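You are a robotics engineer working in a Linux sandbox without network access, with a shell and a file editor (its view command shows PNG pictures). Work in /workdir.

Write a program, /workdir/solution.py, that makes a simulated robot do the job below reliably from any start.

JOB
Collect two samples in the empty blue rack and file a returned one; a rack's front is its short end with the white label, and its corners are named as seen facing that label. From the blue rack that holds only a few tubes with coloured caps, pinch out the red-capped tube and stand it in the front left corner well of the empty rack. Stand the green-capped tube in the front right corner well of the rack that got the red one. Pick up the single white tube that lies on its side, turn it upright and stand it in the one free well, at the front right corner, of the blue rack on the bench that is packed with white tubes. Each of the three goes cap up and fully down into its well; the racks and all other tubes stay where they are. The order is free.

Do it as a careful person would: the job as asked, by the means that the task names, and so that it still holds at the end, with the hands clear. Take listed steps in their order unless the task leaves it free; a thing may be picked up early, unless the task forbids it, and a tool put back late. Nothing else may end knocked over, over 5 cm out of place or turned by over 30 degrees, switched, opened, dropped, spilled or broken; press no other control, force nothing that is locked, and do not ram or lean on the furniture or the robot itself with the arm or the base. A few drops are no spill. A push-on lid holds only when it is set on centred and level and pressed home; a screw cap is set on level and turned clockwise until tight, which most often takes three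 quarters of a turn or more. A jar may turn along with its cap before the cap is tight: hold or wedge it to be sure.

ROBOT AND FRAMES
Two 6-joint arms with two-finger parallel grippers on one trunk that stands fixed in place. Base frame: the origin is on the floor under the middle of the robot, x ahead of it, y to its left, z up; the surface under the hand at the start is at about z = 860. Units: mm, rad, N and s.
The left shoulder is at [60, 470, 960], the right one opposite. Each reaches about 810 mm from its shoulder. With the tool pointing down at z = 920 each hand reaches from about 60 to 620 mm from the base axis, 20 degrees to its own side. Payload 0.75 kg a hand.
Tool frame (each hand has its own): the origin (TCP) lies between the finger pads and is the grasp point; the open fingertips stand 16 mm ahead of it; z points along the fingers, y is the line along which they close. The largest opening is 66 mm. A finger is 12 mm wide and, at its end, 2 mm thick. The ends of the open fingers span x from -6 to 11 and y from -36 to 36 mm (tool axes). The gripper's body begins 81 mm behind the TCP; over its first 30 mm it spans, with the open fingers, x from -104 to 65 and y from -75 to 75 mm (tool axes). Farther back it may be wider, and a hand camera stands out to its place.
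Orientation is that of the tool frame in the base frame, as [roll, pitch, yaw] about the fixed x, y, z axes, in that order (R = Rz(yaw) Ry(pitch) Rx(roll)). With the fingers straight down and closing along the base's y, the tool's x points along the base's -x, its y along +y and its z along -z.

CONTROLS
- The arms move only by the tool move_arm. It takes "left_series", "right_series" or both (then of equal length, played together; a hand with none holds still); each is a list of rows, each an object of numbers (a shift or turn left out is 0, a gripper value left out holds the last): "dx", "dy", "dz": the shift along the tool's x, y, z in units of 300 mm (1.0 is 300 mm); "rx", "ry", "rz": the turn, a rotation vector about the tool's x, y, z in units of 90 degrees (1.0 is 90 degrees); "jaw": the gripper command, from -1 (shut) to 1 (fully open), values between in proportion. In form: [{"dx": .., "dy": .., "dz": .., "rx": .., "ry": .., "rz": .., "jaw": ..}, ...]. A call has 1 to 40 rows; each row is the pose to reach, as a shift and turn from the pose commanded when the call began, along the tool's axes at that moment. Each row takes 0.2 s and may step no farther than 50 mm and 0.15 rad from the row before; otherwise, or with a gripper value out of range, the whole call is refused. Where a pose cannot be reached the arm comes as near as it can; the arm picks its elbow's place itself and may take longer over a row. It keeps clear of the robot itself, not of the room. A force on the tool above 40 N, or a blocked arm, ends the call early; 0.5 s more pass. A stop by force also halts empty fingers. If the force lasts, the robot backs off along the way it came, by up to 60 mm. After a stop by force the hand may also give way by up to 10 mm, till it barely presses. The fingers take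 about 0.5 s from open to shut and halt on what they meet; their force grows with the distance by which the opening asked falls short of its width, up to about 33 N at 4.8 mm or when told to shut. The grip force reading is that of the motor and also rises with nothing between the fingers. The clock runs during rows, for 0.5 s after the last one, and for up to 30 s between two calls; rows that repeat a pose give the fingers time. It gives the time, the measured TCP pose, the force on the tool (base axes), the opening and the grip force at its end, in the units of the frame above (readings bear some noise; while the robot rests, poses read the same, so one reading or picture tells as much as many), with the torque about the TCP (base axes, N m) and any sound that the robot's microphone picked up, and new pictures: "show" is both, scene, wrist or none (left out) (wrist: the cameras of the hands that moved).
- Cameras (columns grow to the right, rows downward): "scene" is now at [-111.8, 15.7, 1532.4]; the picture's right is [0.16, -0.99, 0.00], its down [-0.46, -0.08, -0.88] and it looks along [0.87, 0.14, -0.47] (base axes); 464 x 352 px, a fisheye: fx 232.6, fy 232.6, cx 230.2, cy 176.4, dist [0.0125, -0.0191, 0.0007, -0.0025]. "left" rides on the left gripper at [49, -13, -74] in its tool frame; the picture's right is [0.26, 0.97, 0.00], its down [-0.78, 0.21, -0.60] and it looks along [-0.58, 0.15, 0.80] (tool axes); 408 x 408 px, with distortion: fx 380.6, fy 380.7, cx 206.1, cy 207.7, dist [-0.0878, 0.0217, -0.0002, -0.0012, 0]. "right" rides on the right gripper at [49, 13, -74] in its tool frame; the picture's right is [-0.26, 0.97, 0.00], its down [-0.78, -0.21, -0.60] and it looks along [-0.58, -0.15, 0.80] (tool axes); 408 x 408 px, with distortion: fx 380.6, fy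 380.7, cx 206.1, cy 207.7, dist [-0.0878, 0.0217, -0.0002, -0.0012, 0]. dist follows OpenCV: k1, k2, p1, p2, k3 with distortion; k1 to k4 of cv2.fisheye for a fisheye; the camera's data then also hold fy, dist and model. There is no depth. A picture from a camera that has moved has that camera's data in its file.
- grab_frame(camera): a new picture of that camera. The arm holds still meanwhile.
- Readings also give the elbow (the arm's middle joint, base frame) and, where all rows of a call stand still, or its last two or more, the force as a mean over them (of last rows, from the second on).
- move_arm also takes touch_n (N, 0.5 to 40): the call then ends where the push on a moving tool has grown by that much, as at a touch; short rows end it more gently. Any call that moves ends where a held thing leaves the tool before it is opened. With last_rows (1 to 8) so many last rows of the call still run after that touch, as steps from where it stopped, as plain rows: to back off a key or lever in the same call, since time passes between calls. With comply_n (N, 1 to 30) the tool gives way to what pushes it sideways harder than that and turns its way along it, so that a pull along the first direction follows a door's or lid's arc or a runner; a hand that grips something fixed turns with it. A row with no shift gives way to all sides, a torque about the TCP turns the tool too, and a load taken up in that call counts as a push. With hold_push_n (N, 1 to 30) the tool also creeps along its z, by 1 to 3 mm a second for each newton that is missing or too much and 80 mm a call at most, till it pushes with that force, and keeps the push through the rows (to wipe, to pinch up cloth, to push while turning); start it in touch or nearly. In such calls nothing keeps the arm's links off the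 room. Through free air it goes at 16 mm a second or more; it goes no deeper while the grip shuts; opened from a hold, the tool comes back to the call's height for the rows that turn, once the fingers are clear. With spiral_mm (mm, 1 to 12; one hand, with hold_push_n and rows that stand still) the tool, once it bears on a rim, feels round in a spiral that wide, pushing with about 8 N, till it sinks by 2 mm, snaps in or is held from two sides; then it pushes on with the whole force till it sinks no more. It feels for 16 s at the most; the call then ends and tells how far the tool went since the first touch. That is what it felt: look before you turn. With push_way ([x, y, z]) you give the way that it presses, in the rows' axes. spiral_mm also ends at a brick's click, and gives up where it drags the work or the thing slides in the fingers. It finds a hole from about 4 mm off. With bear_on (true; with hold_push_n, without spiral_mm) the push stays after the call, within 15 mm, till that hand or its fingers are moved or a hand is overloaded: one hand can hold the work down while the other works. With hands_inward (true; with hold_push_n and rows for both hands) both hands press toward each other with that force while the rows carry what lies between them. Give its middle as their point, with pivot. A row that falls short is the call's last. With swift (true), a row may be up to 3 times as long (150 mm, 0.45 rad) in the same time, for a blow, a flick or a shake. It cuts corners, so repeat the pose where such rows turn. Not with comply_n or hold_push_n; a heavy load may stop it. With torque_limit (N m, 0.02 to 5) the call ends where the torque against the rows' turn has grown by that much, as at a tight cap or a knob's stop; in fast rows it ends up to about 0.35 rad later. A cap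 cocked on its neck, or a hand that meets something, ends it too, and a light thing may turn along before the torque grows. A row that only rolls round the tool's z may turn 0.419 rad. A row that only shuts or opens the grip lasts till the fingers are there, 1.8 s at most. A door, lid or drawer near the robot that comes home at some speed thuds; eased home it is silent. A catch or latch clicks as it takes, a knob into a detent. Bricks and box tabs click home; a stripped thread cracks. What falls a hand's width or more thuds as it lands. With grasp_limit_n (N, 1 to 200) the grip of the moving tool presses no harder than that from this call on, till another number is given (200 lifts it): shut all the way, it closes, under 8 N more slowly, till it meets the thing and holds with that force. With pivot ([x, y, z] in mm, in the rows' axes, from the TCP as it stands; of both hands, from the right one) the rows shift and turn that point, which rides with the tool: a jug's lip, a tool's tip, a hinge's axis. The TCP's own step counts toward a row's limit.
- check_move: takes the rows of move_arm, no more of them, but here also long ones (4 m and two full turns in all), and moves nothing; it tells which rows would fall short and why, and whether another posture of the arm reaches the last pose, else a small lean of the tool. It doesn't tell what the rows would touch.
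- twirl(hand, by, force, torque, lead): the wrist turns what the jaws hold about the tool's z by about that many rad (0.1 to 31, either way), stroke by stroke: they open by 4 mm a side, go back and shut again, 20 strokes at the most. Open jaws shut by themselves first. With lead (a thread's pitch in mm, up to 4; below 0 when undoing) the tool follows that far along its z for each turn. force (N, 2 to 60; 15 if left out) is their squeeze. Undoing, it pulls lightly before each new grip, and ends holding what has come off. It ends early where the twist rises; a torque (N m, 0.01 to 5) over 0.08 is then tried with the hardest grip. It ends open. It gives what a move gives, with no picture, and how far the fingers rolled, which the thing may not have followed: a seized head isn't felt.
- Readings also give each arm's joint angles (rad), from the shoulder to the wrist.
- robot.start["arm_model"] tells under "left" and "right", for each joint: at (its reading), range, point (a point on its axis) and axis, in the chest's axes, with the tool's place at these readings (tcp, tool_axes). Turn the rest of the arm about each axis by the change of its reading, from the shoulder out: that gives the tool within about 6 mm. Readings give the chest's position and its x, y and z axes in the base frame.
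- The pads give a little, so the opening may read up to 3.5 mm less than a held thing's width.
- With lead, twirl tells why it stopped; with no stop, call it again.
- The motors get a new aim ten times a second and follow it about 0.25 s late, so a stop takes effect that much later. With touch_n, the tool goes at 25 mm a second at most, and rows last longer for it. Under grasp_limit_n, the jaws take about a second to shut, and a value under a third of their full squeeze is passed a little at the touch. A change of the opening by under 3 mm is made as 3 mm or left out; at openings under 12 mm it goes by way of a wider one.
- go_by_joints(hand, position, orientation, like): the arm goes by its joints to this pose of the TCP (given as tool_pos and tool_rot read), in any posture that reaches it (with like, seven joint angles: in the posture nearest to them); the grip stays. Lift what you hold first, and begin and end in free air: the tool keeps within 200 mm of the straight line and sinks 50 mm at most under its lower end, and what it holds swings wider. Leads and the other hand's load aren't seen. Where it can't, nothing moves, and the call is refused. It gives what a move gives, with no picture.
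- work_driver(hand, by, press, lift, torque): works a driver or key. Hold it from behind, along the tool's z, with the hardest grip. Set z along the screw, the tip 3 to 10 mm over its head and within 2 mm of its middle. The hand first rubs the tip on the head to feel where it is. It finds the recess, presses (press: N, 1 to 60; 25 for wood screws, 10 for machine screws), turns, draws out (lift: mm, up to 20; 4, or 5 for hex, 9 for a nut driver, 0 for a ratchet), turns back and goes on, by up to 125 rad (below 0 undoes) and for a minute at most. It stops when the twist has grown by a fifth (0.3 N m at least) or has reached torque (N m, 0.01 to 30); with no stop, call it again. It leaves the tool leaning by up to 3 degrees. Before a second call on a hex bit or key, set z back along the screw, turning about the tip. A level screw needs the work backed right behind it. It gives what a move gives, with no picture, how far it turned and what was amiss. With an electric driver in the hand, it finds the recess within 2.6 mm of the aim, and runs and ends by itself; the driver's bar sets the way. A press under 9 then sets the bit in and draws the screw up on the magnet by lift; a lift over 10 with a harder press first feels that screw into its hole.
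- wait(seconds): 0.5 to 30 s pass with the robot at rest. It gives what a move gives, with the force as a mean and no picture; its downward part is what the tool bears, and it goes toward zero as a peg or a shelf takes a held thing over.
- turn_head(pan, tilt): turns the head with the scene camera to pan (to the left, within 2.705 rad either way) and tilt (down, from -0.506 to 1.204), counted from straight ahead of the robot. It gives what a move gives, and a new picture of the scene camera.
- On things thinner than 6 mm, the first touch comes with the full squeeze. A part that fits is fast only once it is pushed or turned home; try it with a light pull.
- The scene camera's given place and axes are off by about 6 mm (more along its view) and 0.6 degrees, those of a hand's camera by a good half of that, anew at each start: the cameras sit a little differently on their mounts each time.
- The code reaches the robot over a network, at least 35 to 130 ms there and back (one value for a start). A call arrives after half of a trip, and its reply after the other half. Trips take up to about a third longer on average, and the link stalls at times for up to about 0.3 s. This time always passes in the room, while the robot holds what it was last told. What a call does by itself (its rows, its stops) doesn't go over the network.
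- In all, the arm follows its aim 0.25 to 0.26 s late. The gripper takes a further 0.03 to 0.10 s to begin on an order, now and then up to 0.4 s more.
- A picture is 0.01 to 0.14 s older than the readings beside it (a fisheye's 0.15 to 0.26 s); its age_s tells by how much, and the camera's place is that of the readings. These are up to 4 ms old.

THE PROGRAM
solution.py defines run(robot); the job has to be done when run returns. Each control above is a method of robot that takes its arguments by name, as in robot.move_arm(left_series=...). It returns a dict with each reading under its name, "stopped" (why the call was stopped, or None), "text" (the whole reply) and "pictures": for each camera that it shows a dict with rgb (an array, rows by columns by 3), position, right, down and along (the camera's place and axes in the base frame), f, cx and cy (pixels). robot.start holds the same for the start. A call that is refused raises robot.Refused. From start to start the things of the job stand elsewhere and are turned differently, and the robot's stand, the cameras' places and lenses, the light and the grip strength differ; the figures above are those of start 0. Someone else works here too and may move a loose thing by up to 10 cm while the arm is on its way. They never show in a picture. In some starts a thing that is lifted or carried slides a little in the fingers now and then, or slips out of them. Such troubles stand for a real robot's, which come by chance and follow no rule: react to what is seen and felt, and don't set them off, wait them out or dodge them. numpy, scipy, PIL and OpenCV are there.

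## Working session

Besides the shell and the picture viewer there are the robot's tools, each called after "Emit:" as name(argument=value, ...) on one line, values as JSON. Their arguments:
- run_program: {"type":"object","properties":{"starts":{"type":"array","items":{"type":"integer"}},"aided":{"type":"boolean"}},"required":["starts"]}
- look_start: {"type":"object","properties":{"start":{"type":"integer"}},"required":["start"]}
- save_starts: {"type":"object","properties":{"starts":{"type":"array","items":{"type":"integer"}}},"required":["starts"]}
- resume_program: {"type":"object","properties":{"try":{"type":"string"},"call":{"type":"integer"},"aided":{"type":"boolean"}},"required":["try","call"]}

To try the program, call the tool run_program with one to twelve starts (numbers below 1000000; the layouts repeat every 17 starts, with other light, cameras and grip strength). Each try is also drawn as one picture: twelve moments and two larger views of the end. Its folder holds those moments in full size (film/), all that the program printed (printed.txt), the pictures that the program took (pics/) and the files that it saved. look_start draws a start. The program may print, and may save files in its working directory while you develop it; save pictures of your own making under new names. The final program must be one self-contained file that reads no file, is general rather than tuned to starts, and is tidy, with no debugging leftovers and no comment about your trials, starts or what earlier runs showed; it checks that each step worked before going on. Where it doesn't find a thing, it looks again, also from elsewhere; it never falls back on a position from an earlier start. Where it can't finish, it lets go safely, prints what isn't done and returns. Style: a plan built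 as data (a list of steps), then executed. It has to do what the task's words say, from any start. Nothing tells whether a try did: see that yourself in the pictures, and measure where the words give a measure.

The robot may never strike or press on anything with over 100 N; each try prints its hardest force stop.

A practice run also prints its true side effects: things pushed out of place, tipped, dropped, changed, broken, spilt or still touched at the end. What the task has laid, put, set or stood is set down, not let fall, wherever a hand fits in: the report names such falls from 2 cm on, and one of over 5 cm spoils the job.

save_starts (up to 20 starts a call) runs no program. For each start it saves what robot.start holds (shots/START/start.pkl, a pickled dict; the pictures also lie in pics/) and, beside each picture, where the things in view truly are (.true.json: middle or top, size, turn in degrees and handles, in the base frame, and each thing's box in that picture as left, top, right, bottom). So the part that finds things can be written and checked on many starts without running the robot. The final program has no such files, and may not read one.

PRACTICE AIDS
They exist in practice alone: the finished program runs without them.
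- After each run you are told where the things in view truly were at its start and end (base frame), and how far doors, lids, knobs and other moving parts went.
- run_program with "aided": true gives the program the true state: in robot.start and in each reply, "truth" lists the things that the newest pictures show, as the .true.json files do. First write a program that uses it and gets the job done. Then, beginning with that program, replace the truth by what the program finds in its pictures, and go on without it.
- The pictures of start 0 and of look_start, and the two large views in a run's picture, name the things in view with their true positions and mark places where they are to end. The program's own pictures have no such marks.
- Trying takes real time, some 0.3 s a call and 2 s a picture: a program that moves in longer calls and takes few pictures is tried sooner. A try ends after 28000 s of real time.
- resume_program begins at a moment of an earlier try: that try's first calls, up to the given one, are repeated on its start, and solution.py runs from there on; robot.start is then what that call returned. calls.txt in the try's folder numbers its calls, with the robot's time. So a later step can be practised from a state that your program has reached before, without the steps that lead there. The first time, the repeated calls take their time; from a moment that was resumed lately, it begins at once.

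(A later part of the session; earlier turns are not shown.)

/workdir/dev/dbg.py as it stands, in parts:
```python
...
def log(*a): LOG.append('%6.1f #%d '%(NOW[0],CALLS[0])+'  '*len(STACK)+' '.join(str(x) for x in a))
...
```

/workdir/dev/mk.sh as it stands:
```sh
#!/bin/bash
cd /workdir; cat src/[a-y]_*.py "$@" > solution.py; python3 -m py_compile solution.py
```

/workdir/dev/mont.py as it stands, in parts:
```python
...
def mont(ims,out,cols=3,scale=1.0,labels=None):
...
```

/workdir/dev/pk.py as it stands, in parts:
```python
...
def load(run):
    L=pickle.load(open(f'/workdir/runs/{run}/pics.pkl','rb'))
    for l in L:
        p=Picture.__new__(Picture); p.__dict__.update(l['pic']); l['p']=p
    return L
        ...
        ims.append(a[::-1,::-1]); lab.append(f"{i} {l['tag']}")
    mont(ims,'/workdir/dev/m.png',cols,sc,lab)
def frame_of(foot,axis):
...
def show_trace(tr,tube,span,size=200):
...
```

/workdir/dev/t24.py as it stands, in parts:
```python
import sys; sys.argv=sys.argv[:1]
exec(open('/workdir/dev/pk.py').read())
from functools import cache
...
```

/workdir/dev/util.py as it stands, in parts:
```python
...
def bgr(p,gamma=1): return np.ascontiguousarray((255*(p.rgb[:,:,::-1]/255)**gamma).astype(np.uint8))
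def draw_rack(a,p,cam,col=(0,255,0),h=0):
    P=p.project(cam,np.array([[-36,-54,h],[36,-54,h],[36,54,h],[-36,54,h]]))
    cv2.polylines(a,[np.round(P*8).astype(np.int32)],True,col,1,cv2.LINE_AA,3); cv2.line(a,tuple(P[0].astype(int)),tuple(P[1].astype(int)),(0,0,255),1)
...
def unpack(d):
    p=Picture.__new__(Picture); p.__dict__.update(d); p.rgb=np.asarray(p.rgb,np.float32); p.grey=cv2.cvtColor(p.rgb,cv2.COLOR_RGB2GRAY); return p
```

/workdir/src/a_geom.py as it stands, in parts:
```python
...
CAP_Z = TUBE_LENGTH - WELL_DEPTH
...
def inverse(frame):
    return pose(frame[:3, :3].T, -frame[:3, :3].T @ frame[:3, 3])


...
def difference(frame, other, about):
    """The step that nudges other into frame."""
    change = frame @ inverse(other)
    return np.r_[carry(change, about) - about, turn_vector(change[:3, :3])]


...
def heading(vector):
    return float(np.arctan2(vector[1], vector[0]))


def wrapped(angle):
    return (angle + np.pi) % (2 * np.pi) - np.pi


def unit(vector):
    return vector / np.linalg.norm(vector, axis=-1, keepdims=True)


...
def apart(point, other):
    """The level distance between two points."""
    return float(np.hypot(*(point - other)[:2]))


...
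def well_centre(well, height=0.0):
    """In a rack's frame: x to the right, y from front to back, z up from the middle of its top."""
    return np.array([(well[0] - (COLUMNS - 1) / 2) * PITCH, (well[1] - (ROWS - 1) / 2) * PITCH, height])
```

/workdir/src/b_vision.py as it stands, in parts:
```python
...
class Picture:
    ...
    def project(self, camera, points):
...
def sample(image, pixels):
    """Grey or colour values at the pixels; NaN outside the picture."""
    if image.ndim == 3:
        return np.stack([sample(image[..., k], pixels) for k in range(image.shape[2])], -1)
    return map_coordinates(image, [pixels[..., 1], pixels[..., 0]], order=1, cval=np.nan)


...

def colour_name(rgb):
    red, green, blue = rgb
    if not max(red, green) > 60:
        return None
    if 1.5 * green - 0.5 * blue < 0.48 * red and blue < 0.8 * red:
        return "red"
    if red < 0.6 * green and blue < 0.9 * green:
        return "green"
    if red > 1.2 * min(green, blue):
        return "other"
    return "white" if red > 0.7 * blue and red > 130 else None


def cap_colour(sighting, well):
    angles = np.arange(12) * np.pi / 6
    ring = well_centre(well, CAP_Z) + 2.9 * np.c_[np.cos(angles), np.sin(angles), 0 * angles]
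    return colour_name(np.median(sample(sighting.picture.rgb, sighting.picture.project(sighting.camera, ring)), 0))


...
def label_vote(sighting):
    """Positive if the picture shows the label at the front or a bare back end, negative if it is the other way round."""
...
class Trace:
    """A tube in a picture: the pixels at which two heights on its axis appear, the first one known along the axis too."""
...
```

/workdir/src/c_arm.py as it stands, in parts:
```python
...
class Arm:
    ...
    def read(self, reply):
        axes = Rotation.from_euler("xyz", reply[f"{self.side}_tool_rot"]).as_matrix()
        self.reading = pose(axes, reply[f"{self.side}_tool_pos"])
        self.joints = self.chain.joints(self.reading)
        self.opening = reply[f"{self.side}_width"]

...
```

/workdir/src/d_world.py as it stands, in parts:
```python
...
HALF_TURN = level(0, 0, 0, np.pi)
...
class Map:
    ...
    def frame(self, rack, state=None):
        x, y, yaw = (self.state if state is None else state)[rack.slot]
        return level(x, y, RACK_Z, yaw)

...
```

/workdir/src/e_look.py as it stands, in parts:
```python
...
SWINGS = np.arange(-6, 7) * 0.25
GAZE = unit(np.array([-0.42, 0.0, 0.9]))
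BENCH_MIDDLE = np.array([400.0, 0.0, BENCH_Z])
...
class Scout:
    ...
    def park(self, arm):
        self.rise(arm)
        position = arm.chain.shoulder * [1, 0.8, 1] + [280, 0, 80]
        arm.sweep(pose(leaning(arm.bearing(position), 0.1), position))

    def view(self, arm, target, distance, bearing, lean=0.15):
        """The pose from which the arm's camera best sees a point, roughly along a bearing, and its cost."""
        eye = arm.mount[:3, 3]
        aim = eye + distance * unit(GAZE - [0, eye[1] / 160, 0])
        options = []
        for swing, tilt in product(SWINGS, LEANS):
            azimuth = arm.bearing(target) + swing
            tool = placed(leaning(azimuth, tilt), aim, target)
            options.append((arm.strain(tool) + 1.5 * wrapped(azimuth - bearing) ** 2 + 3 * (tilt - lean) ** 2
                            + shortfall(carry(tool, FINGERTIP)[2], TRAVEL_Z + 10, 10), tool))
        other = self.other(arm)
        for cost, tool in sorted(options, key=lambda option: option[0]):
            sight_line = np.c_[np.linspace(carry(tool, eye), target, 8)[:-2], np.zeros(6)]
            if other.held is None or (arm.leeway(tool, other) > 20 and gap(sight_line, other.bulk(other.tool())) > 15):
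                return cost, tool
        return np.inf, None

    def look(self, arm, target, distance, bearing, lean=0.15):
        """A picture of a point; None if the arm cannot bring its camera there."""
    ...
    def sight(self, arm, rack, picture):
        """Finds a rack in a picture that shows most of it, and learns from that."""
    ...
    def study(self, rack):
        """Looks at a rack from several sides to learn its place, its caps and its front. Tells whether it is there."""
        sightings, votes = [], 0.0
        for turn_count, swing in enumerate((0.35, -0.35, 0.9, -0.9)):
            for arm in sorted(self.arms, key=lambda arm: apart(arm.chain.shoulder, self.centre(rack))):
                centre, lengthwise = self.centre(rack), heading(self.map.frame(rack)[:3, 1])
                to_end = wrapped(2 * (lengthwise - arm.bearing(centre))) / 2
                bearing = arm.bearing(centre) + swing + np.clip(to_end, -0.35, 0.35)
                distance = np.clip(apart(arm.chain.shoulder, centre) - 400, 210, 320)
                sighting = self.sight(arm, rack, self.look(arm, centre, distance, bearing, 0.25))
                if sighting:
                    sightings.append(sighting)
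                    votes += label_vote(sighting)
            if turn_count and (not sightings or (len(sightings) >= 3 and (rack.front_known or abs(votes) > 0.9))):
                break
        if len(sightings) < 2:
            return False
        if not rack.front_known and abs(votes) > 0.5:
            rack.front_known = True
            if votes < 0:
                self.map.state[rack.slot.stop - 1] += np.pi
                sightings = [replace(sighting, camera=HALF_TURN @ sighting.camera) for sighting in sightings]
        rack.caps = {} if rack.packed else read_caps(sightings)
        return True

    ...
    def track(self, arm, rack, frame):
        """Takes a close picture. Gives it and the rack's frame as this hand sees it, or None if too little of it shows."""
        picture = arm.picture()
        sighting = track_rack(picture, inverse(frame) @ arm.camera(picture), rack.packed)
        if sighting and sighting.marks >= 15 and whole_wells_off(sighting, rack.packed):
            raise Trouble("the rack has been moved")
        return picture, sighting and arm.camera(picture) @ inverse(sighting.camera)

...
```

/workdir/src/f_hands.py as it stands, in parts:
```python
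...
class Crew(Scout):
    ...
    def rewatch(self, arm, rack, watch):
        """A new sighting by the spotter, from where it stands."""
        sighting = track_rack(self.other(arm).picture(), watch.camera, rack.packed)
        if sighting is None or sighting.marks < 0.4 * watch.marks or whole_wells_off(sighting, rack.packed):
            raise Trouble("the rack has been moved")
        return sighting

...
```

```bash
            if arm.held is not None:
                self.lay_down(arm)
            self.park(arm)


@dataclass
class Step:
    title: str
    action: object
    arguments: tuple = ()


PLAN = [
    Step("calibrate the hand cameras", Job.calibrate),
    Step("find the three racks", Job.find_racks),
    Step("stand the red-capped tube in the empty rack's front left well", Job.file_tube, ("red", "empty", FRONT_LEFT)),
    Step("stand the green-capped tube in its front right well", Job.file_tube, ("green", "empty", FRONT_RIGHT)),
    Step("stand the lying white tube in the packed rack's free well", Job.file_tube, ("white", "packed", FRONT_RIGHT)),
    Step("take the hands clear", Job.clear_hands),
]


def run(robot):
    job = Job(robot)
    for step in PLAN:
        step.action(job, *step.arguments)
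EOF
sed -i 's/^from itertools import product/from itertools import islice, product/' src/a_geom.py
cat > dev/dbg.py <<'EOF'


# ===== DEBUG (not part of the final program)
import pickle, time, functools, traceback
np.set_printoptions(suppress=True,precision=1,linewidth=200)
PICS=[]; LOG=[]; DEPTH=[0]; NOW=[0.0]; STACK=[]; TRUTH={}; CALLS=[0]
def log(*a): LOG.append('%6.1f #%d '%(NOW[0],CALLS[0])+'  '*len(STACK)+' '.join(str(x) for x in a))
def brief(x):
    if isinstance(x,Arm): return x.side
    if isinstance(x,Rack): return 'rack%d%s'%((x.slot.start-24)//3,'P'*x.packed)
    if isinstance(x,Picture): return 'pic%d'%x.index
    if isinstance(x,Sighting): return 'S(%s n%d m%.1f)'%(brief(x.picture),x.marks,x.margin)
    if isinstance(x,Trace): return 'T(%s q%.2f)'%(brief(x.picture),x.quality)
    if isinstance(x,np.ndarray) and x.shape==(4,4): return 'P(%s z%s)'%(x[:3,3],np.array2string(x[:3,2],precision=2))
    if isinstance(x,(tuple,list)): return '('+','.join(brief(y) for y in x)+')'
    if isinstance(x,(float,np.floating)): return '%.2f'%x
    if isinstance(x,Scout): return ''
    return str(x).replace('\n','')
def spy(owner,name,enter=True,args=True):
    f=getattr(owner,name) if owner else globals()[name]
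    @functools.wraps(f)
    def g(*a,**k):
        head=name+(brief(a) if args else '')
        if enter: log(head); STACK.append(name)
        try: r=f(*a,**k)
        except Exception as e:
            if enter: STACK.pop()
            log(name,'RAISED',repr(e)); raise
        if enter: STACK.pop()
        if r is not None or not enter: log((name if enter else head),'->',brief(r))
        return r
    if owner: setattr(owner,name,g)
    else: globals()[name]=g
for n in 'calibrate study find_racks refind inspect find_lying pick_standing pick_lying lay_down hand_over post_spotter gauge insert plunge seating press_home fetch file_tube clear_hands'.split():
    if hasattr(Job,n): spy(Job,n)
for n in 'sight track rewatch park meeting'.split(): spy(Job,n,False)
spy(None,'fit_mount',False,False); spy(None,'label_vote',False); spy(None,'locate_tube',False,False); spy(None,'cap_excess',False)
_picture=Arm.picture
def picture(self):
    p=_picture(self); p.index=len(PICS); d=dict(p.__dict__); d['rgb']=d['rgb'].astype(np.uint8); d.pop('grey')
    PICS.append(dict(tag=(STACK or ['-'])[-1],side=self.side,pic=d,mount=self.mount,tool=self.tool(),held=self.held,traces=[],racks=[],truth=self.last.get('truth') and [t for t in self.last['truth'] if t['name']!='sample tube'])); return p
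Arm.picture=picture
_trace=trace_tube
def trace_tube(picture,camera,tube,span,*a):
    r=_trace(picture,camera,tube,span,*a); PICS[picture.index]['traces'].append(dict(camera=camera,tube=tube,span=span,args=a,heights=r.heights,pixels=r.pixels,quality=r.quality))
    if STACK[-1] in ('gauge','hand_over','pick_lying'): log('trace',brief(r),'shift px',r.pixels[0]-picture.project(camera,on_axis(tube,r.heights[0])))
    return r
_track=track_rack
def track_rack(picture,camera,packed,*a):
    r=_track(picture,camera,packed,*a); PICS[picture.index]['racks'].append(dict(prior=camera,camera=r and r.camera,packed=packed,marks=r and r.marks))
    if not a: log('track_rack',brief(r),r and difference(r.camera,camera,np.zeros(3))*[1,1,1,1e3,1e3,1e3])
    return r
_creep=Arm.creep
def creep(self,point,goal,*a):
    r=_creep(self,point,goal,*a); log('creep z%.1f'%goal[2],r,'F',np.round(self.last[self.side+'_wrist_force'])); return r
Arm.creep=creep
_surprise=Map.surprise
def surprise(self,arm,rack,s):
    r=_surprise(self,arm,rack,s); PICS[s.picture.index]['surprise']=r
    if r>3: log('surprise %.1f'%r,arm.side,brief(rack),self.compare(arm,rack,s,self.state)[0]*[1,1,1,1e3,1e3,1e3])
    return r
Map.surprise=surprise
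_grip=Arm.grip
def grip(self,tube):
    try: _grip(self,tube)
    finally: log('grip',self.opening,self.last[self.side+'_gripper_force'],brief(self.held),'joints',np.array2string(self.joints,precision=2))
Arm.grip=grip
class Proxy:
    def __init__(s,r): s.r=r; s.start=r.start
    def __getattr__(s,n):
        f=getattr(s.r,n)
        def g(*a,**k):
            r=f(*a,**k); CALLS[0]+=1; NOW[0]=r.get('time_s',NOW[0])
            if r.get('stopped'): log('STOPPED',r['stopped'],'|',r['text'][:300].replace('\n',' '))
            for line in r.get('text','').split('\n'):
                if 'sound' in line.lower() or 'heard' in line.lower(): log('TEXT',line)
            return r
        return g
_run=run
def run(robot):
    try: _run(Proxy(robot))
    except Exception: LOG.append(traceback.format_exc()); print(traceback.format_exc()[-400:])
    finally:
        open('log.txt','w').write('\n'.join(LOG)+'\n'); pickle.dump(PICS,open('pics.pkl','wb'))
EOF
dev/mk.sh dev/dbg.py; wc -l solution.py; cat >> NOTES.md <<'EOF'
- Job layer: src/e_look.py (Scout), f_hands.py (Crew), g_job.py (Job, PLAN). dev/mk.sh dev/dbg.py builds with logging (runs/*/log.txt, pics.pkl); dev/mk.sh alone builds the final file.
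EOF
```

```text
1646 solution.py
```

Emit:
run_program(starts=[2], aided=true)

```text
start 2: the program ran to its end; ended at 26 s after 18 calls; force stops 0; side effects: none; picture: runs/014_start2/film.png
truly, at the start (base frame, mm): empty rack well a1 top [396.0, 6.0, 862.0], turned 113.0 degrees; green capped tube middle [470.0, -31.0, 881.0], turned -90.0 degrees; empty rack well h1 top [371.0, 63.0, 862.0], turned 113.0 degrees; stray tube middle [360.0, 179.0, 864.0], turned -90.0 degrees; full rack well h1 top [320.0, -201.0, 862.0], turned -90.0 degrees; sample tube middle [321.0, -139.0, 883.0], turned 135.0 degrees; sample tube middle [321.0, -148.0, 883.0], turned 90.0 degrees; sample tube middle [330.0, -138.0, 883.0], turned 180.0 degrees; sample tube middle [320.0, -157.0, 883.0], turned 0.0 degrees; sample tube middle [329.0, -148.0, 883.0], turned 45.0 degrees; sample tube middle [338.0, -138.0, 883.0], turned -90.0 degrees; sample tube middle [321.0, -166.0, 883.0], turned 135.0 degrees; sample tube middle [329.0, -157.0, 883.0], turned 45.0 degrees; sample tube middle [338.0, -147.0, 883.0], turned -45.0 degrees; sample tube middle [330.0, -166.0, 883.0], turned 135.0 degrees; sample tube middle [320.0, -175.0, 883.0], turned 0.0 degrees
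truly, at the end (base frame, mm): red capped tube middle [470.0, 32.0, 881.0], turned -90.0 degrees; empty rack well a1 top [396.0, 6.0, 862.0], turned 113.0 degrees; green capped tube middle [470.0, -31.0, 881.0], turned -90.0 degrees; empty rack well h1 top [371.0, 63.0, 862.0], turned 113.0 degrees; full rack well h1 top [320.0, -201.0, 862.0], turned -90.0 degrees; empty tube rack middle [338.0, 15.0, 872.0], turned 113.0 degrees; sample tube middle [419.0, -201.0, 883.0], turned -45.0 degrees; sample tube middle [411.0, -201.0, 883.0], turned -135.0 degrees; full rack middle [370.0, -170.0, 872.0], turned -90.0 degrees; tube cap middle [470.0, 32.0, 902.0], turned -90.0 degrees; tube cap middle [470.0, -4.0, 902.0], turned -90.0 degrees; tube cap middle [470.0, -31.0, 902.0], turned -90.0 degrees; yellow capped tube middle [470.0, -4.0, 881.0], turned -90.0 degrees; tube cap middle [515.0, 32.0, 902.0], turned -90.0 degrees; orange capped tube middle [515.0, 32.0, 881.0], turned -90.0 degrees; spent tube middle [515.0, -31.0, 883.0], turned -90.0 degrees
truly, parts that move: scan key slides from 0 (shut) to 2 (open) mm: -0 at the start, -0 to -0 on the way, -0 at the end; clear key slides from 0 (shut) to 2 (open) mm: -0 at the start, -0 to -0 on the way, -0 at the end; scanner hood turns from 0 (shut) to 100 (open) degrees: -0 at the start, -0 to -0 on the way, -0 at the end; covers drawer slides from 0 (shut) to 380 (open) mm: 0 at the start, 0 to 0 on the way, 0 at the end; picker guard slides from 0 (shut) to 300 (open) mm: 0 at the start, 0 to 0 on the way, 0 at the end
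oubt, default=None)
  File "solution.py", line 1088, in doubt
    return apart(seen[:, 3], self.centre(rack)) + 20 * min(abs(count - known), 3)
           ~~~~~^^^^^^^^^^^^^^^^^^^^^^^^^^^^^^^
  File "solution.py", line 108, in apart
    return float(np.hypot(*(point - other)[:2]))
                            ~~~~~~^~~~~~~
ValueError: operands could not be broadcast together with shapes (4,) (3,)
```

```bash
cd /workdir && sed -i 's/return float(np.hypot(\*(point - other)\[:2\]))/return float(np.hypot(*(point[:2] - other[:2])))/' src/a_geom.py && dev/mk.sh dev/dbg.py; python3 -m pyflakes solution.py 2>&1 | head -5; cat runs/014_start2/log.txt | head -20
```

```text
python3.13: No module named pyflakes
   8.5 #7 fit_mount -> (P([ 47.7 -13.8 -74.1] z[-0.58  0.15  0.8 ]),0.94)
  18.3 #14 fit_mount -> (P([ 52.5  13.  -78.2] z[-0.58 -0.16  0.8 ]),1.00)
  22.4 #16 study(,rack0)
  26.4 #18   sight RAISED ValueError('operands could not be broadcast together with shapes (4,) (3,) ')
  26.4 #18 study RAISED ValueError('operands could not be broadcast together with shapes (4,) (3,) ')
Traceback (most recent call last):
  File "solution.py", line 1643, in run
    try: _run(Proxy(robot))
         ~~~~^^^^^^^^^^^^^^
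  File "solution.py", line 1562, in run
    step.action(job, *step.arguments)
    ~~~~~~~~~~~^^^^^^^^^^^^^^^^^^^^^^
  File "solution.py", line 1138, in find_racks
    if self.study(rack):
       ~~~~~~~~~~^^^^^^
  File "solution.py", line 1587, in g
    try: r=f(*a,**k)
           ~^^^^^^^^
  File "solution.py", line 1115, in study
    sighting = self.sight(arm, rack, self.look(arm, centre, distance, bearing, 0.25))
```

Emit:
run_program(starts=[2], aided=true)

```text
start 2: the program ran to its end; ended at 154 s after 68 calls; force stops 0; side effects: none; picture: runs/015_start2/film.png
truly, at the start (base frame, mm): empty rack well a1 top [396.0, 6.0, 862.0], turned 113.0 degrees; green capped tube middle [470.0, -31.0, 881.0], turned -90.0 degrees; empty rack well h1 top [371.0, 63.0, 862.0], turned 113.0 degrees; stray tube middle [360.0, 179.0, 864.0], turned -90.0 degrees; full rack well h1 top [320.0, -201.0, 862.0], turned -90.0 degrees; sample tube middle [321.0, -139.0, 883.0], turned 135.0 degrees; sample tube middle [321.0, -148.0, 883.0], turned 90.0 degrees; sample tube middle [330.0, -138.0, 883.0], turned 180.0 degrees; sample tube middle [320.0, -157.0, 883.0], turned 0.0 degrees; sample tube middle [329.0, -148.0, 883.0], turned 45.0 degrees; sample tube middle [338.0, -138.0, 883.0], turned -90.0 degrees; sample tube middle [321.0, -166.0, 883.0], turned 135.0 degrees; sample tube middle [329.0, -157.0, 883.0], turned 45.0 degrees; sample tube middle [338.0, -147.0, 883.0], turned -45.0 degrees; sample tube middle [330.0, -166.0, 883.0], turned 135.0 degrees; sample tube middle [320.0, -175.0, 883.0], turned 0.0 degrees
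truly, at the end (base frame, mm): red capped tube middle [470.0, 32.0, 881.0], turned -90.0 degrees; empty rack well a1 top [396.0, 6.0, 862.0], turned 113.0 degrees; green capped tube middle [470.0, -31.0, 881.0], turned -90.0 degrees; empty rack well h1 top [371.0, 63.0, 862.0], turned 113.0 degrees; full rack well h1 top [320.0, -201.0, 862.0], turned -90.0 degrees; tube cap middle [470.0, 32.0, 902.0], turned -90.0 degrees; tube cap middle [470.0, -4.0, 902.0], turned -90.0 degrees; yellow capped tube middle [470.0, -4.0, 881.0], turned -90.0 degrees; orange capped tube middle [515.0, 32.0, 881.0], turned -90.0 degrees; tube cap middle [470.0, -31.0, 902.0], turned -90.0 degrees; order rack middle [520.0, 0.0, 872.0], turned -90.0 degrees; empty tube rack middle [338.0, 15.0, 872.0], turned 113.0 degrees; full rack middle [370.0, -170.0, 872.0], turned -90.0 degrees; tube reader middle [600.0, 240.0, 891.0], turned -90.0 degrees; rack cover middle [730.0, -170.0, 871.0], turned -90.0 degrees; window sponge middle [800.0, 140.0, 876.0]
truly, parts that move: scan key slides from 0 (shut) to 2 (open) mm: -0 at the start, -0 to -0 on the way, -0 at the end; clear key slides from 0 (shut) to 2 (open) mm: -0 at the start, -0 to -0 on the way, -0 at the end; scanner hood turns from 0 (shut) to 100 (open) degrees: -0 at the start, -0 to -0 on the way, -0 at the end; covers drawer slides from 0 (shut) to 380 (open) mm: 0 at the start, 0 to 0 on the way, 0 at the end; picker guard slides from 0 (shut) to 300 (open) mm: 0 at the start, 0 to 0 on the way, 0 at the end
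red tube: the red cap is not where it was
ion.py", line 1503, in fetch
    return self.pick_standing(colour, each, place, (rack, well))
           ~~~~~~~~~~~~~~~~~~^^^^^^^^^^^^^^^^^^^^^^^^^^^^^^^^^^^
  File "solution.py", line 1587, in g
    try: r=f(*a,**k)
           ~^^^^^^^^
  File "solution.py", line 1272, in pick_standing
    raise Trouble(f"the {colour} cap is not where it was")
<run_path>.Trouble: the red cap is not where it was
```

```bash
cd /workdir && cut -c1-170 runs/015_start2/log.txt | grep -v '^ *File\|~~\|label_vote' | head -60; cat > dev/v.py <<'EOF'
# usage: v.py RUN cols scale idx [t]   (t: crops of the traces)
import sys; A=sys.argv[1:]; sys.argv=sys.argv[:1]
exec(open('/workdir/dev/pk.py').read())
def loadrun(run):
    d=glob.glob(f'/workdir/runs/{run}*')[0] if '_' not in run or not os.path.isdir('/workdir/runs/'+run) else '/workdir/runs/'+run
    L=pickle.load(open(d+'/pics.pkl','rb'))
    for l in L: l['p']=unpack(l['pic'])
    return L
if A:
    L=loadrun(A[0]); ims=[];lab=[]
    for i in eval('np.r_['+A[3].replace('N',str(len(L)))+']'):
        l=L[i]; p=l['p']; a=bgr(p,0.8)
        if len(A)>4:
            for t in l['traces'][-2:]:
                ims.append(show_trace(Trace(p,t['camera'],t['heights'],t['pixels'],t['quality']),t['tube'],t['span'])); lab.append(f"{i} {l['tag'][:8]} {t['quality']:.2f}")
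            continue
        for r in l['racks']:
            if r['camera'] is not None: draw_rack(a,p,r['camera'],h=19*r['packed'])
            else: draw_rack(a,p,r['prior'],(255,0,255),h=19*r['packed'])
        for t in l['traces']:
            for q in t['pixels']: cv2.circle(a,tuple(np.round(q).astype(int)),2,(0,0,255),-1)
        ims.append(a[::-1,::-1]); lab.append(f"{i} {l['side'][0]} {l['tag']}")
    mont(ims,'/workdir/dev/m.png',int(A[1]),float(A[2]),lab)
EOF
python3 dev/v.py 015 6 0.6 6:N
```

```text
   8.5 #7 fit_mount -> (P([ 47.7 -13.8 -74.1] z[-0.58  0.15  0.8 ]),0.94)
  18.4 #14 fit_mount -> (P([ 52.6  13.  -78.1] z[-0.58 -0.16  0.8 ]),1.00)
  22.6 #16 study(,rack0)
  26.7 #18   sight(,left,rack0,pic7) -> S(pic7 n77 m14.9)
  31.2 #19   park(,left) -> None
  35.1 #21   sight(,right,rack0,pic8) -> S(pic8 n76 m10.0)
  39.5 #22   park(,right) -> None
  43.6 #24   sight(,left,rack0,pic9) -> S(pic9 n77 m15.0)
  47.8 #25   park(,left) -> None
  52.7 #27   sight(,right,rack0,pic10) -> S(pic10 n77 m14.5)
  57.6 #28   park(,right) -> None
  62.3 #30   sight(,left,rack0,pic11) -> S(pic11 n77 m14.6)
  67.3 #31   park(,left) -> None
  71.4 #33   sight(,right,rack0,pic12) -> S(pic12 n77 m14.4)
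  75.5 #34   park(,right) -> None
  79.4 #36   sight(,left,rack0,pic13) -> S(pic13 n77 m14.2)
  83.2 #37   park(,left) -> None
  88.3 #39   sight(,right,rack0,pic14) -> S(pic14 n77 m14.7)
  88.3 #39 study -> True
  88.3 #39 study(,rack1)
  93.6 #40   park(,right) -> None
  98.1 #42   sight(,left,rack1,pic15) -> S(pic15 n70 m8.1)
 102.7 #43   park(,left) -> None
 106.8 #45   sight(,right,rack1,pic16) -> S(pic16 n72 m7.7)
 110.1 #47   sight(,right,rack1,pic17) -> S(pic17 n68 m5.5)
 114.8 #48   park(,right) -> None
 118.9 #50   sight(,left,rack1,pic18) -> S(pic18 n71 m8.1)
 118.9 #50 study -> True
 118.9 #50 study(,rack2P)
 122.7 #52   sight(,right,rack2P,pic19) -> S(pic19 n95 m14.0)
 125.7 #53   park(,right) -> None
 128.8 #55   sight(,left,rack2P,pic20) -> S(pic20 n87 m11.7)
 134.2 #56   park(,left) -> None
 137.6 #58   sight(,right,rack2P,pic21) -> S(pic21 n95 m14.0)
 140.8 #59   park(,right) -> None
 145.8 #61   sight(,left,rack2P,pic22) -> S(pic22 n93 m13.9)
 145.8 #61 study -> True
 145.8 #61 fetch(,red,rack0,(0,0),[400.   0. 860.])
 145.8 #61   find_lying(,red,[400.   0. 860.],0)
 145.8 #61   pick_standing(,red,rack1,(0,0),(rack0,(0,0)))
 149.8 #63     track_rack S(pic23 n53 m0.0) [-0.8 -0.2  0.4  0.7  0.   1.2]
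 149.8 #63     track(,left,rack1,P([521.6  -2.2 885. ] z[0. 0. 1.])) -> (pic23,P([521.8  -3.  884.6] z[0. 0. 1.]))
 151.7 #65     creep z920.6 [1.  0.3 0.3] F [-14.  14.  -2.]
 152.7 #66     creep z915.6 [ 1.3 -0.1  3. ] F [ 7. -6.  6.]
 153.4 #67     creep z915.6 [-0.5 -0.5  0.1] F [ 5. -5.  6.]
 154.2 #68     track_rack S(pic24 n48 m0.0) [ 0.1  0.1 -0.3 -0.9 -0.9 -0. ]
 154.2 #68     track(,left,rack1,P([521.8  -3.  884.6] z[0. 0. 1.])) -> (pic24,P([521.7  -2.9 884.8] z[-0. -0.  1.]))
 154.2 #68   pick_standing RAISED Trouble('the red cap is not where it was')
 154.2 #68 fetch RAISED Trouble('the red cap is not where it was')
Traceback (most recent call last):
<run_path>.Trouble: the red cap is not where it was
```

View /workdir/dev/m.png

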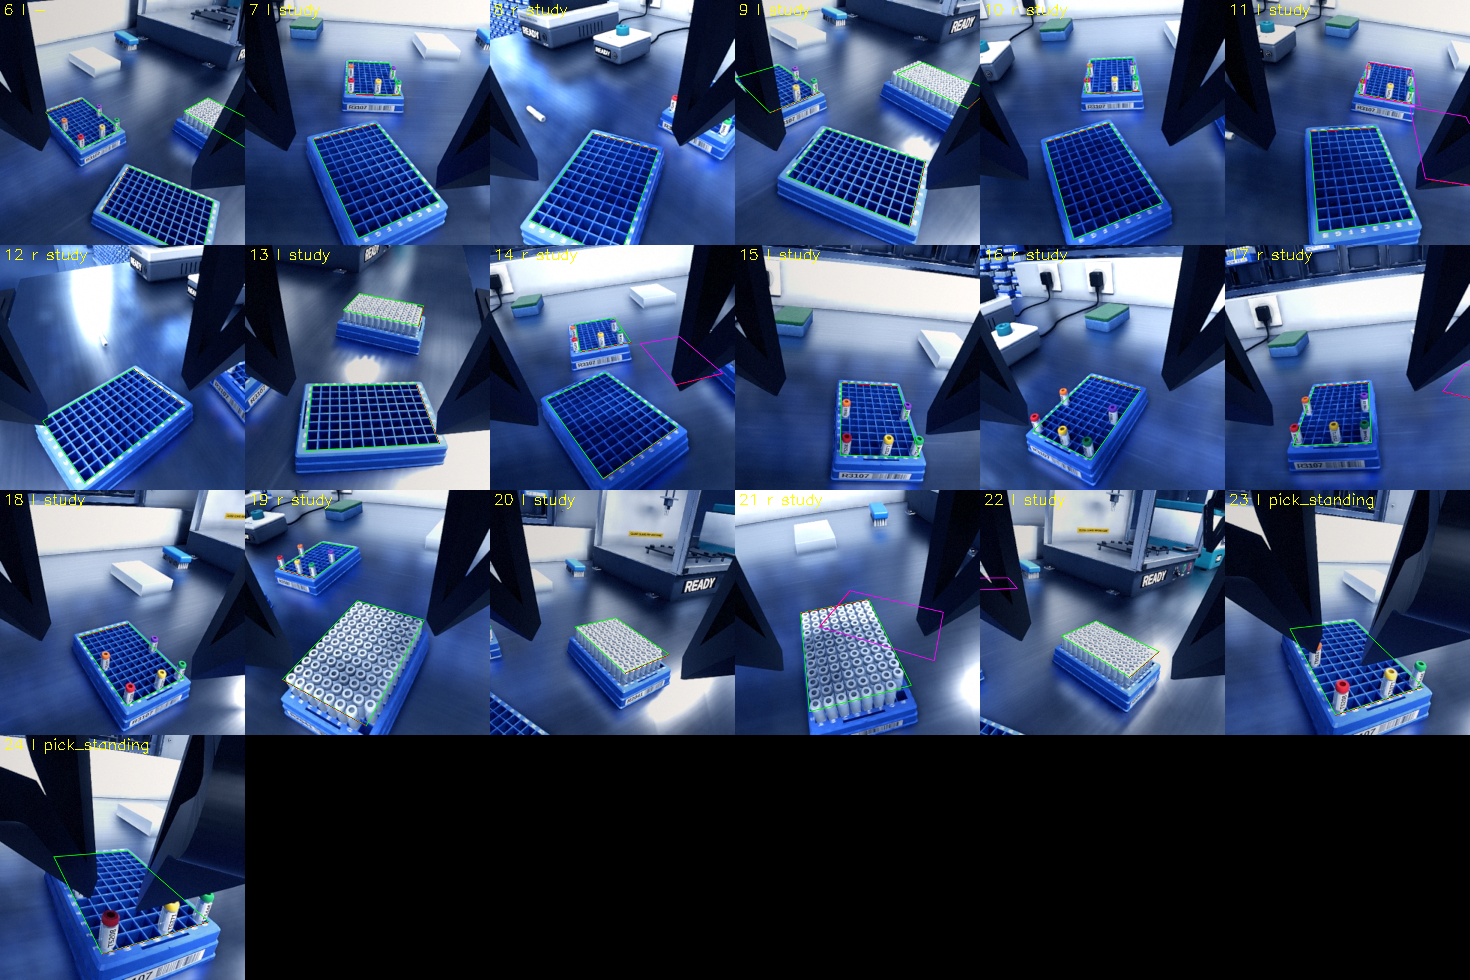

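```bash
cd /workdir && cat > dev/t26.py <<'EOF'
import sys; sys.argv=sys.argv[:1]
exec(open('/workdir/dev/v.py').read())
L=loadrun('015')
for i in (23,24):
    p=L[i]['p']; cam=L[i]['racks'][0]['camera']; a=np.arange(12)*np.pi/6
    for w in ((0,0),(7,0)):
        print(sample(p.rgb,p.project(cam,well_centre(w,CAP_Z)+2.9*np.c_[np.cos(a),np.sin(a),0*a])).round().tolist())
EOF
python3 dev/t26.py; grep label_vote runs/015_start2/log.txt | awk '{print $NF}' | tr '\n' ' '
```

```text
[[208.0, 48.0, 79.0], [200.0, 50.0, 84.0], [189.0, 53.0, 85.0], [198.0, 53.0, 82.0], [204.0, 47.0, 78.0], [210.0, 45.0, 69.0], [211.0, 42.0, 61.0], [217.0, 39.0, 55.0], [222.0, 38.0, 57.0], [224.0, 44.0, 64.0], [224.0, 44.0, 65.0], [220.0, 48.0, 74.0]]
[[74.0, 201.0, 141.0], [68.0, 176.0, 128.0], [71.0, 188.0, 135.0], [70.0, 205.0, 141.0], [63.0, 211.0, 138.0], [56.0, 210.0, 132.0], [54.0, 202.0, 127.0], [49.0, 198.0, 123.0], [52.0, 216.0, 130.0], [45.0, 223.0, 126.0], [52.0, 220.0, 131.0], [64.0, 207.0, 137.0]]
[[58.0, 10.0, 41.0], [52.0, 9.0, 38.0], [55.0, 12.0, 43.0], [54.0, 12.0, 38.0], [47.0, 6.0, 27.0], [49.0, 6.0, 24.0], [53.0, 5.0, 22.0], [57.0, 4.0, 21.0], [71.0, 9.0, 27.0], [76.0, 8.0, 25.0], [67.0, 7.0, 25.0], [66.0, 7.0, 28.0]]
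[[12.0, 71.0, 57.0], [3.0, 11.0, 40.0], [4.0, 11.0, 40.0], [4.0, 12.0, 39.0], [4.0, 11.0, 40.0], [4.0, 11.0, 41.0], [1.0, 41.0, 40.0], [56.0, 210.0, 130.0], [56.0, 229.0, 135.0], [48.0, 237.0, 133.0], [55.0, 235.0, 139.0], [70.0, 223.0, 146.0]]
0.00 0.00 0.00 0.00 0.00 0.00 0.00 1.00 -1.00 -1.00 -1.00 -1.00 0.00 1.00 0.00 0.00 
```

```bash
cd /workdir && python3 - <<'EOF'
s=open('src/b_vision.py').read()
old=s[s.index("def colour_name("):s.index("def cap_colour(")]
s=s.replace(old,'''def colour_name(rgb):
    red, green, blue = rgb
    if 1.5 * green - 0.5 * blue < 0.48 * red and red > max(blue, 20):
        return "red"
    if red < 0.6 * green and green > max(blue, 25):
        return "green"
    if red > max(1.2 * min(green, blue), 50):
        return "other"
    return "white" if red > max(0.7 * blue, 130) else None


''')
open('src/b_vision.py','w').write(s)
s=open('src/e_look.py').read()
s=s.replace("GAZE = unit(np.array([-0.42, 0.0, 0.9]))","GAZE = np.array([-0.49, 0.0, 0.87])").replace("eye[1] / 160","eye[1] / 120")
old=s[s.index("        for turn_count, swing in enumerate"):s.index("        if len(sightings) < 2:")]
s=s.replace(old,'''        arms = sorted(self.arms, key=lambda arm: apart(arm.chain.shoulder, self.centre(rack)))
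        for arm, swings in [(arm, swings) for swings in ((0.3, -0.3), (0.9, -0.9)) for arm in arms]:
            for swing in swings:
                centre, lengthwise = self.centre(rack), heading(self.map.frame(rack)[:3, 1])
                to_end = wrapped(2 * (lengthwise - arm.bearing(centre))) / 2
                bearing = arm.bearing(centre) + swing + np.clip(to_end, -0.3, 0.3)
                distance = np.clip(apart(arm.chain.shoulder, centre) - 400, 235, 320)
                sighting = self.sight(arm, rack, self.look(arm, centre, distance, bearing, 0.2))
                if sighting:
                    sightings.append(sighting)
                    votes += label_vote(sighting)
            if arm is arms[1] and (not sightings or (len(sightings) >= 3 and (rack.front_known or abs(votes) > 0.9))):
                break
''')
open('src/e_look.py','w').write(s)
EOF
dev/mk.sh dev/dbg.py
cat > dev/lg.sh <<'EOF'
#!/bin/bash
# lg.sh RUN from-pattern lines
grep -v '^ *File\|~~\|label_vote\|park(\|  track(\|rewatch(' /workdir/runs/$1*/log.txt | sed -n "/$2/,\$p" | cut -c1-${4:-150} | head -${3:-80}
EOF
chmod +x dev/lg.sh
```

```text
(no output)
```

Emit:
run_program(starts=[2], aided=true)

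```text
start 2: the program ran to its end; ended at 120 s after 70 calls; force stops 0; side effects: vial red is still touched; vial red/cap is still touched; vial red/cap does not stay where it was left; vial red does not stay where it was left; picture: runs/016_start2/film.png
truly, at the start (base frame, mm): empty rack well a1 top [396.0, 6.0, 862.0], turned 113.0 degrees; green capped tube middle [470.0, -31.0, 881.0], turned -90.0 degrees; empty rack well h1 top [371.0, 63.0, 862.0], turned 113.0 degrees; stray tube middle [360.0, 179.0, 864.0], turned -90.0 degrees; full rack well h1 top [320.0, -201.0, 862.0], turned -90.0 degrees; sample tube middle [321.0, -139.0, 883.0], turned 135.0 degrees; sample tube middle [321.0, -148.0, 883.0], turned 90.0 degrees; sample tube middle [330.0, -138.0, 883.0], turned 180.0 degrees; sample tube middle [320.0, -157.0, 883.0], turned 0.0 degrees; sample tube middle [329.0, -148.0, 883.0], turned 45.0 degrees; sample tube middle [338.0, -138.0, 883.0], turned -90.0 degrees; sample tube middle [321.0, -166.0, 883.0], turned 135.0 degrees; sample tube middle [329.0, -157.0, 883.0], turned 45.0 degrees; sample tube middle [338.0, -147.0, 883.0], turned -45.0 degrees; sample tube middle [330.0, -166.0, 883.0], turned 135.0 degrees; sample tube middle [320.0, -175.0, 883.0], turned 0.0 degrees
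truly, at the end (base frame, mm): red capped tube middle [395.0, 6.0, 910.0], turned -138.0 degrees; empty rack well a1 top [396.0, 6.0, 862.0], turned 113.0 degrees; green capped tube middle [472.0, -32.0, 881.0], turned -90.0 degrees; empty rack well h1 top [371.0, 63.0, 862.0], turned 113.0 degrees; full rack well h1 top [320.0, -201.0, 862.0], turned -90.0 degrees; tube cap middle [395.0, 5.0, 931.0], turned -138.0 degrees; tube cap middle [472.0, -5.0, 902.0], turned -90.0 degrees; empty tube rack middle [338.0, 15.0, 872.0], turned 113.0 degrees; tube cap middle [472.0, -32.0, 902.0], turned -90.0 degrees; yellow capped tube middle [472.0, -5.0, 881.0], turned -90.0 degrees; tube cap middle [517.0, 31.0, 902.0], turned -90.0 degrees; orange capped tube middle [517.0, 31.0, 881.0], turned -90.0 degrees; spent tube middle [517.0, -32.0, 883.0], turned -90.0 degrees; order rack middle [521.0, 0.0, 872.0], turned -90.0 degrees; sample tube middle [401.0, -138.0, 883.0], turned -90.0 degrees; sample tube middle [410.0, -139.0, 883.0], turned 0.0 degrees
truly, parts that move: scan key slides from 0 (shut) to 2 (open) mm: -0 at the start, -0 to -0 on the way, -0 at the end; clear key slides from 0 (shut) to 2 (open) mm: -0 at the start, -0 to -0 on the way, -0 at the end; scanner hood turns from 0 (shut) to 100 (open) degrees: -0 at the start, -0 to -0 on the way, -0 at the end; covers drawer slides from 0 (shut) to 380 (open) mm: 0 at the start, 0 to 0 on the way, 0 at the end; picker guard slides from 0 (shut) to 300 (open) mm: 0 at the start, 0 to 0 on the way, 0 at the end
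red tube: the tube was not seen clearly in the fingers
**k)
           ~^^^^^^^^
  File "solution.py", line 1439, in insert
    frame = self.gauge(arm, rack, frame, None if rack.packed else watch, 1.5)
  File "solution.py", line 1586, in g
    try: r=f(*a,**k)
           ~^^^^^^^^
  File "solution.py", line 1411, in gauge
    raise Trouble("the tube was not seen clearly in the fingers")
<run_path>.Trouble: the tube was not seen clearly in the fingers
```

```bash
cd /workdir && dev/lg.sh 016 'fetch(' 70; python3 dev/v.py 016 4 0.9 N-4:N; cp dev/m.png dev/m1.png;  python3 dev/v.py 016 4 1 N-4:N t; python3 -c "
import cv2,numpy as np; a=cv2.imread('dev/m1.png'); b=cv2.imread('dev/m.png'); b=np.pad(b,((0,0),(0,a.shape[1]-b.shape[1]),(0,0))); cv2.imwrite('dev/m.png',np.vstack([a,b]))"
```

```text
  83.8 #44 fetch(,red,rack0,(0,0),[400.   0. 860.])
  83.8 #44   find_lying(,red,[400.   0. 860.],0)
  83.8 #44   pick_standing(,red,rack1,(0,0),(rack0,(0,0)))
  88.0 #46     track_rack S(pic19 n54 m0.0) [-0.4  0.1  0.4  0.1  0.1  3. ]
  90.0 #48     creep z920.6 [-0.4  0.2 -0.1] F [-15.  14.  -2.]
  91.1 #49     creep z915.6 [0.1 0.4 0.1] F [ 5. -7.  6.]
  91.9 #50     track_rack S(pic20 n48 m0.0) [-0.3  0.3 -0.3  0.6 -0.  -0.4]
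  93.1 #51     creep z911.0 [ 0.1  0.8 -2.5] F [ 5. -3.  6.]
  94.0 #52     creep z907.0 [-0.1  0.3  0.6] F [-14.  17.  -4.]
  95.0 #53     creep z903.0 [-0.3 -0.6  0.6] F [-14.  16.  -2.]
  96.2 #54     creep z899.0 [ 0.  -0.9  0.4] F [ 5. -6.  6.]
  97.2 #55     creep z895.0 [-0.   1.8 -1.8] F [ 4. -6.  5.]
  98.5 #56     grip 7.0 22.1 P([18.7 -1.3 43. ] z[-0.5  -0.   -0.87]) joints [-0.83  0.78  1.11  0.09  0.76 -0.22]
  99.9 #57     creep z869.0 [-0.2  0.7 -1.2] F [-13.  15.  -4.]
 101.2 #58     creep z877.0 [ 0.7 -0.2  0.3] F [-10.  11.  -6.]
 102.8 #59     creep z887.0 [-0.2 -0.5 -0.8] F [-3.  4. -6.]
 104.4 #60 insert(,left,rack0,(0,0),0.00)
 106.9 #61   post_spotter(,left,rack0,(0,0),0.00)
 111.3 #63     sight(,right,rack0,pic21) -> S(pic21 n77 m12.9)
 111.3 #63   post_spotter -> S(pic21 n77 m12.9)
 111.3 #63   gauge(,left,rack0,P([341.4  13.3 885. ] z[0. 0. 1.]),S(pic21 n77 m12.9),5.00)
 113.0 #64     track_rack S(pic22 n63 m0.0) [ 0.1  0.1  0.2  3.4 -0.1 -0.8]
 113.0 #64     trace T(pic22 q0.80) shift px [4.2 2.1]
 113.0 #64     trace T(pic21 q0.97) shift px [-2.5  0.9]
 113.0 #64     locate_tube -> (P([ 33.4 -16.9  37.6] z[ 0. -0.  1.]),0.71)
 113.0 #64   gauge -> P([341.5  13.2 884.8] z[-0. -0.  1.])
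 116.0 #66   creep z904.9 [-0.2  0.2 -0. ] F [ 4. -3.  7.]
 117.0 #67   creep z897.9 [-0.1 -0.6  0.1] F [ 4. -2.  7.]
 118.0 #68   creep z891.9 [-1.  -0.  -0.1] F [ 3. -4.  7.]
 118.7 #69   track_rack S(pic23 n77 m0.0) [ 2.1 -1.4  1.7 -4.6 -5.3  0.9]
 118.7 #69   gauge(,left,rack0,P([341.5  13.2 884.8] z[-0. -0.  1.]),S(pic23 n77 m0.0),1.50)
 119.5 #70     track_rack S(pic24 n15 m0.0) [ 0.1  0.  -0.1 -1.3  0.7  1.3]
 119.5 #70     trace T(pic24 q0.31) shift px [ 7.2 10.3]
 119.5 #70     trace T(pic23 q0.97) shift px [-0.6 -1.1]
 119.5 #70   gauge RAISED Trouble('the tube was not seen clearly in the fingers')
 119.5 #70 insert RAISED Trouble('the tube was not seen clearly in the fingers')
Traceback (most recent call last):
<run_path>.Trouble: the tube was not seen clearly in the fingers
```

View /workdir/dev/m.png

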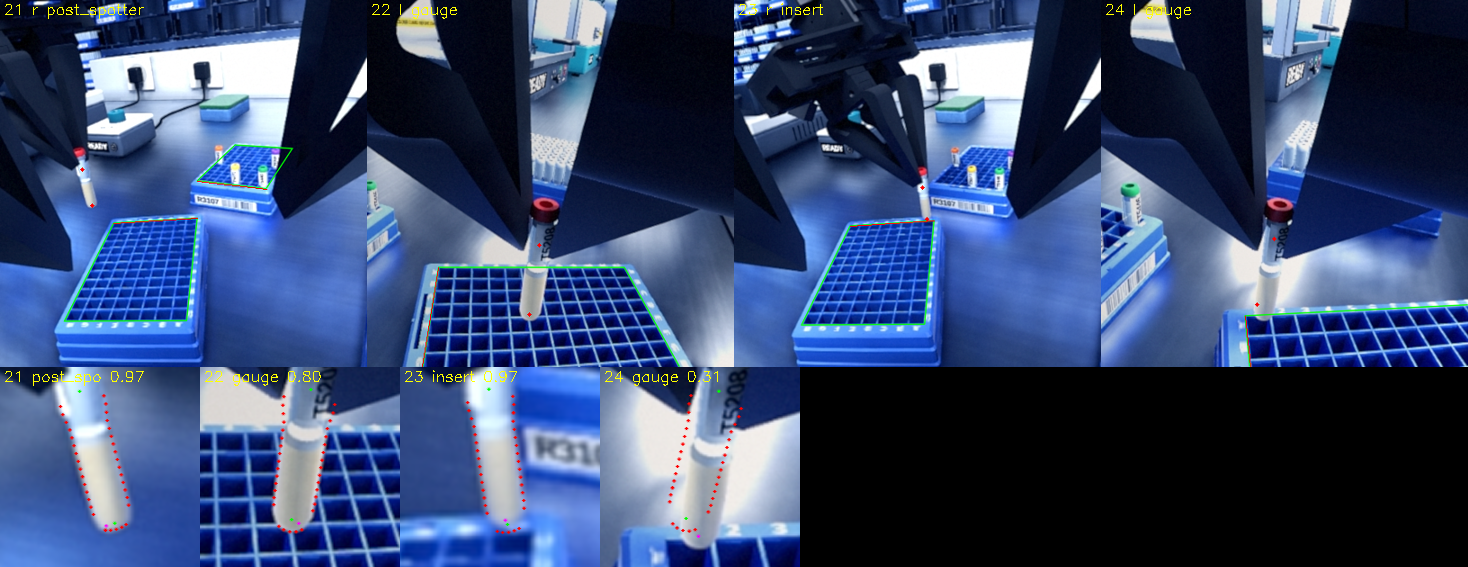

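```bash
cd /workdir && cat > dev/t26.py <<'EOF'
import sys; sys.argv=sys.argv[:1]
exec(open('/workdir/dev/v.py').read())
L=loadrun('016')
a,b=L[21]['p'],L[23]['p']; print((b.joints-a.joints)*1e3, difference(b.reading,a.reading,a.reading[:3,3])*[1,1,1,1e3,1e3,1e3])
ca,cb=[[r['camera'] for r in L[i]['racks'] if r['camera'] is not None][0] for i in (21,23)]
m=L[21]['mount']
print(difference(inverse(a.reading@m)@b.reading@m,np.eye(4),np.array([0,0,260.]))*[1,1,1,1e3,1e3,1e3])
for c in (ca,HALF_TURN@ca): print(difference(inverse(c)@cb,np.eye(4),np.array([0,0,260.]))*[1,1,1,1e3,1e3,1e3])
EOF
python3 dev/t26.py
```

```text
[ 0.43  0.48 -3.09  0.04 -4.58 -0.35] [ 0.3   1.7   1.3   6.54 -2.37  1.9 ]
[ 2.27  2.22  0.44 -4.76  4.45  3.09]
[ 2.05  1.95  0.68 -4.94  3.43  3.79]
[   63.25   -41.74   -77.49  -402.59 -2843.62  1271.01]
```

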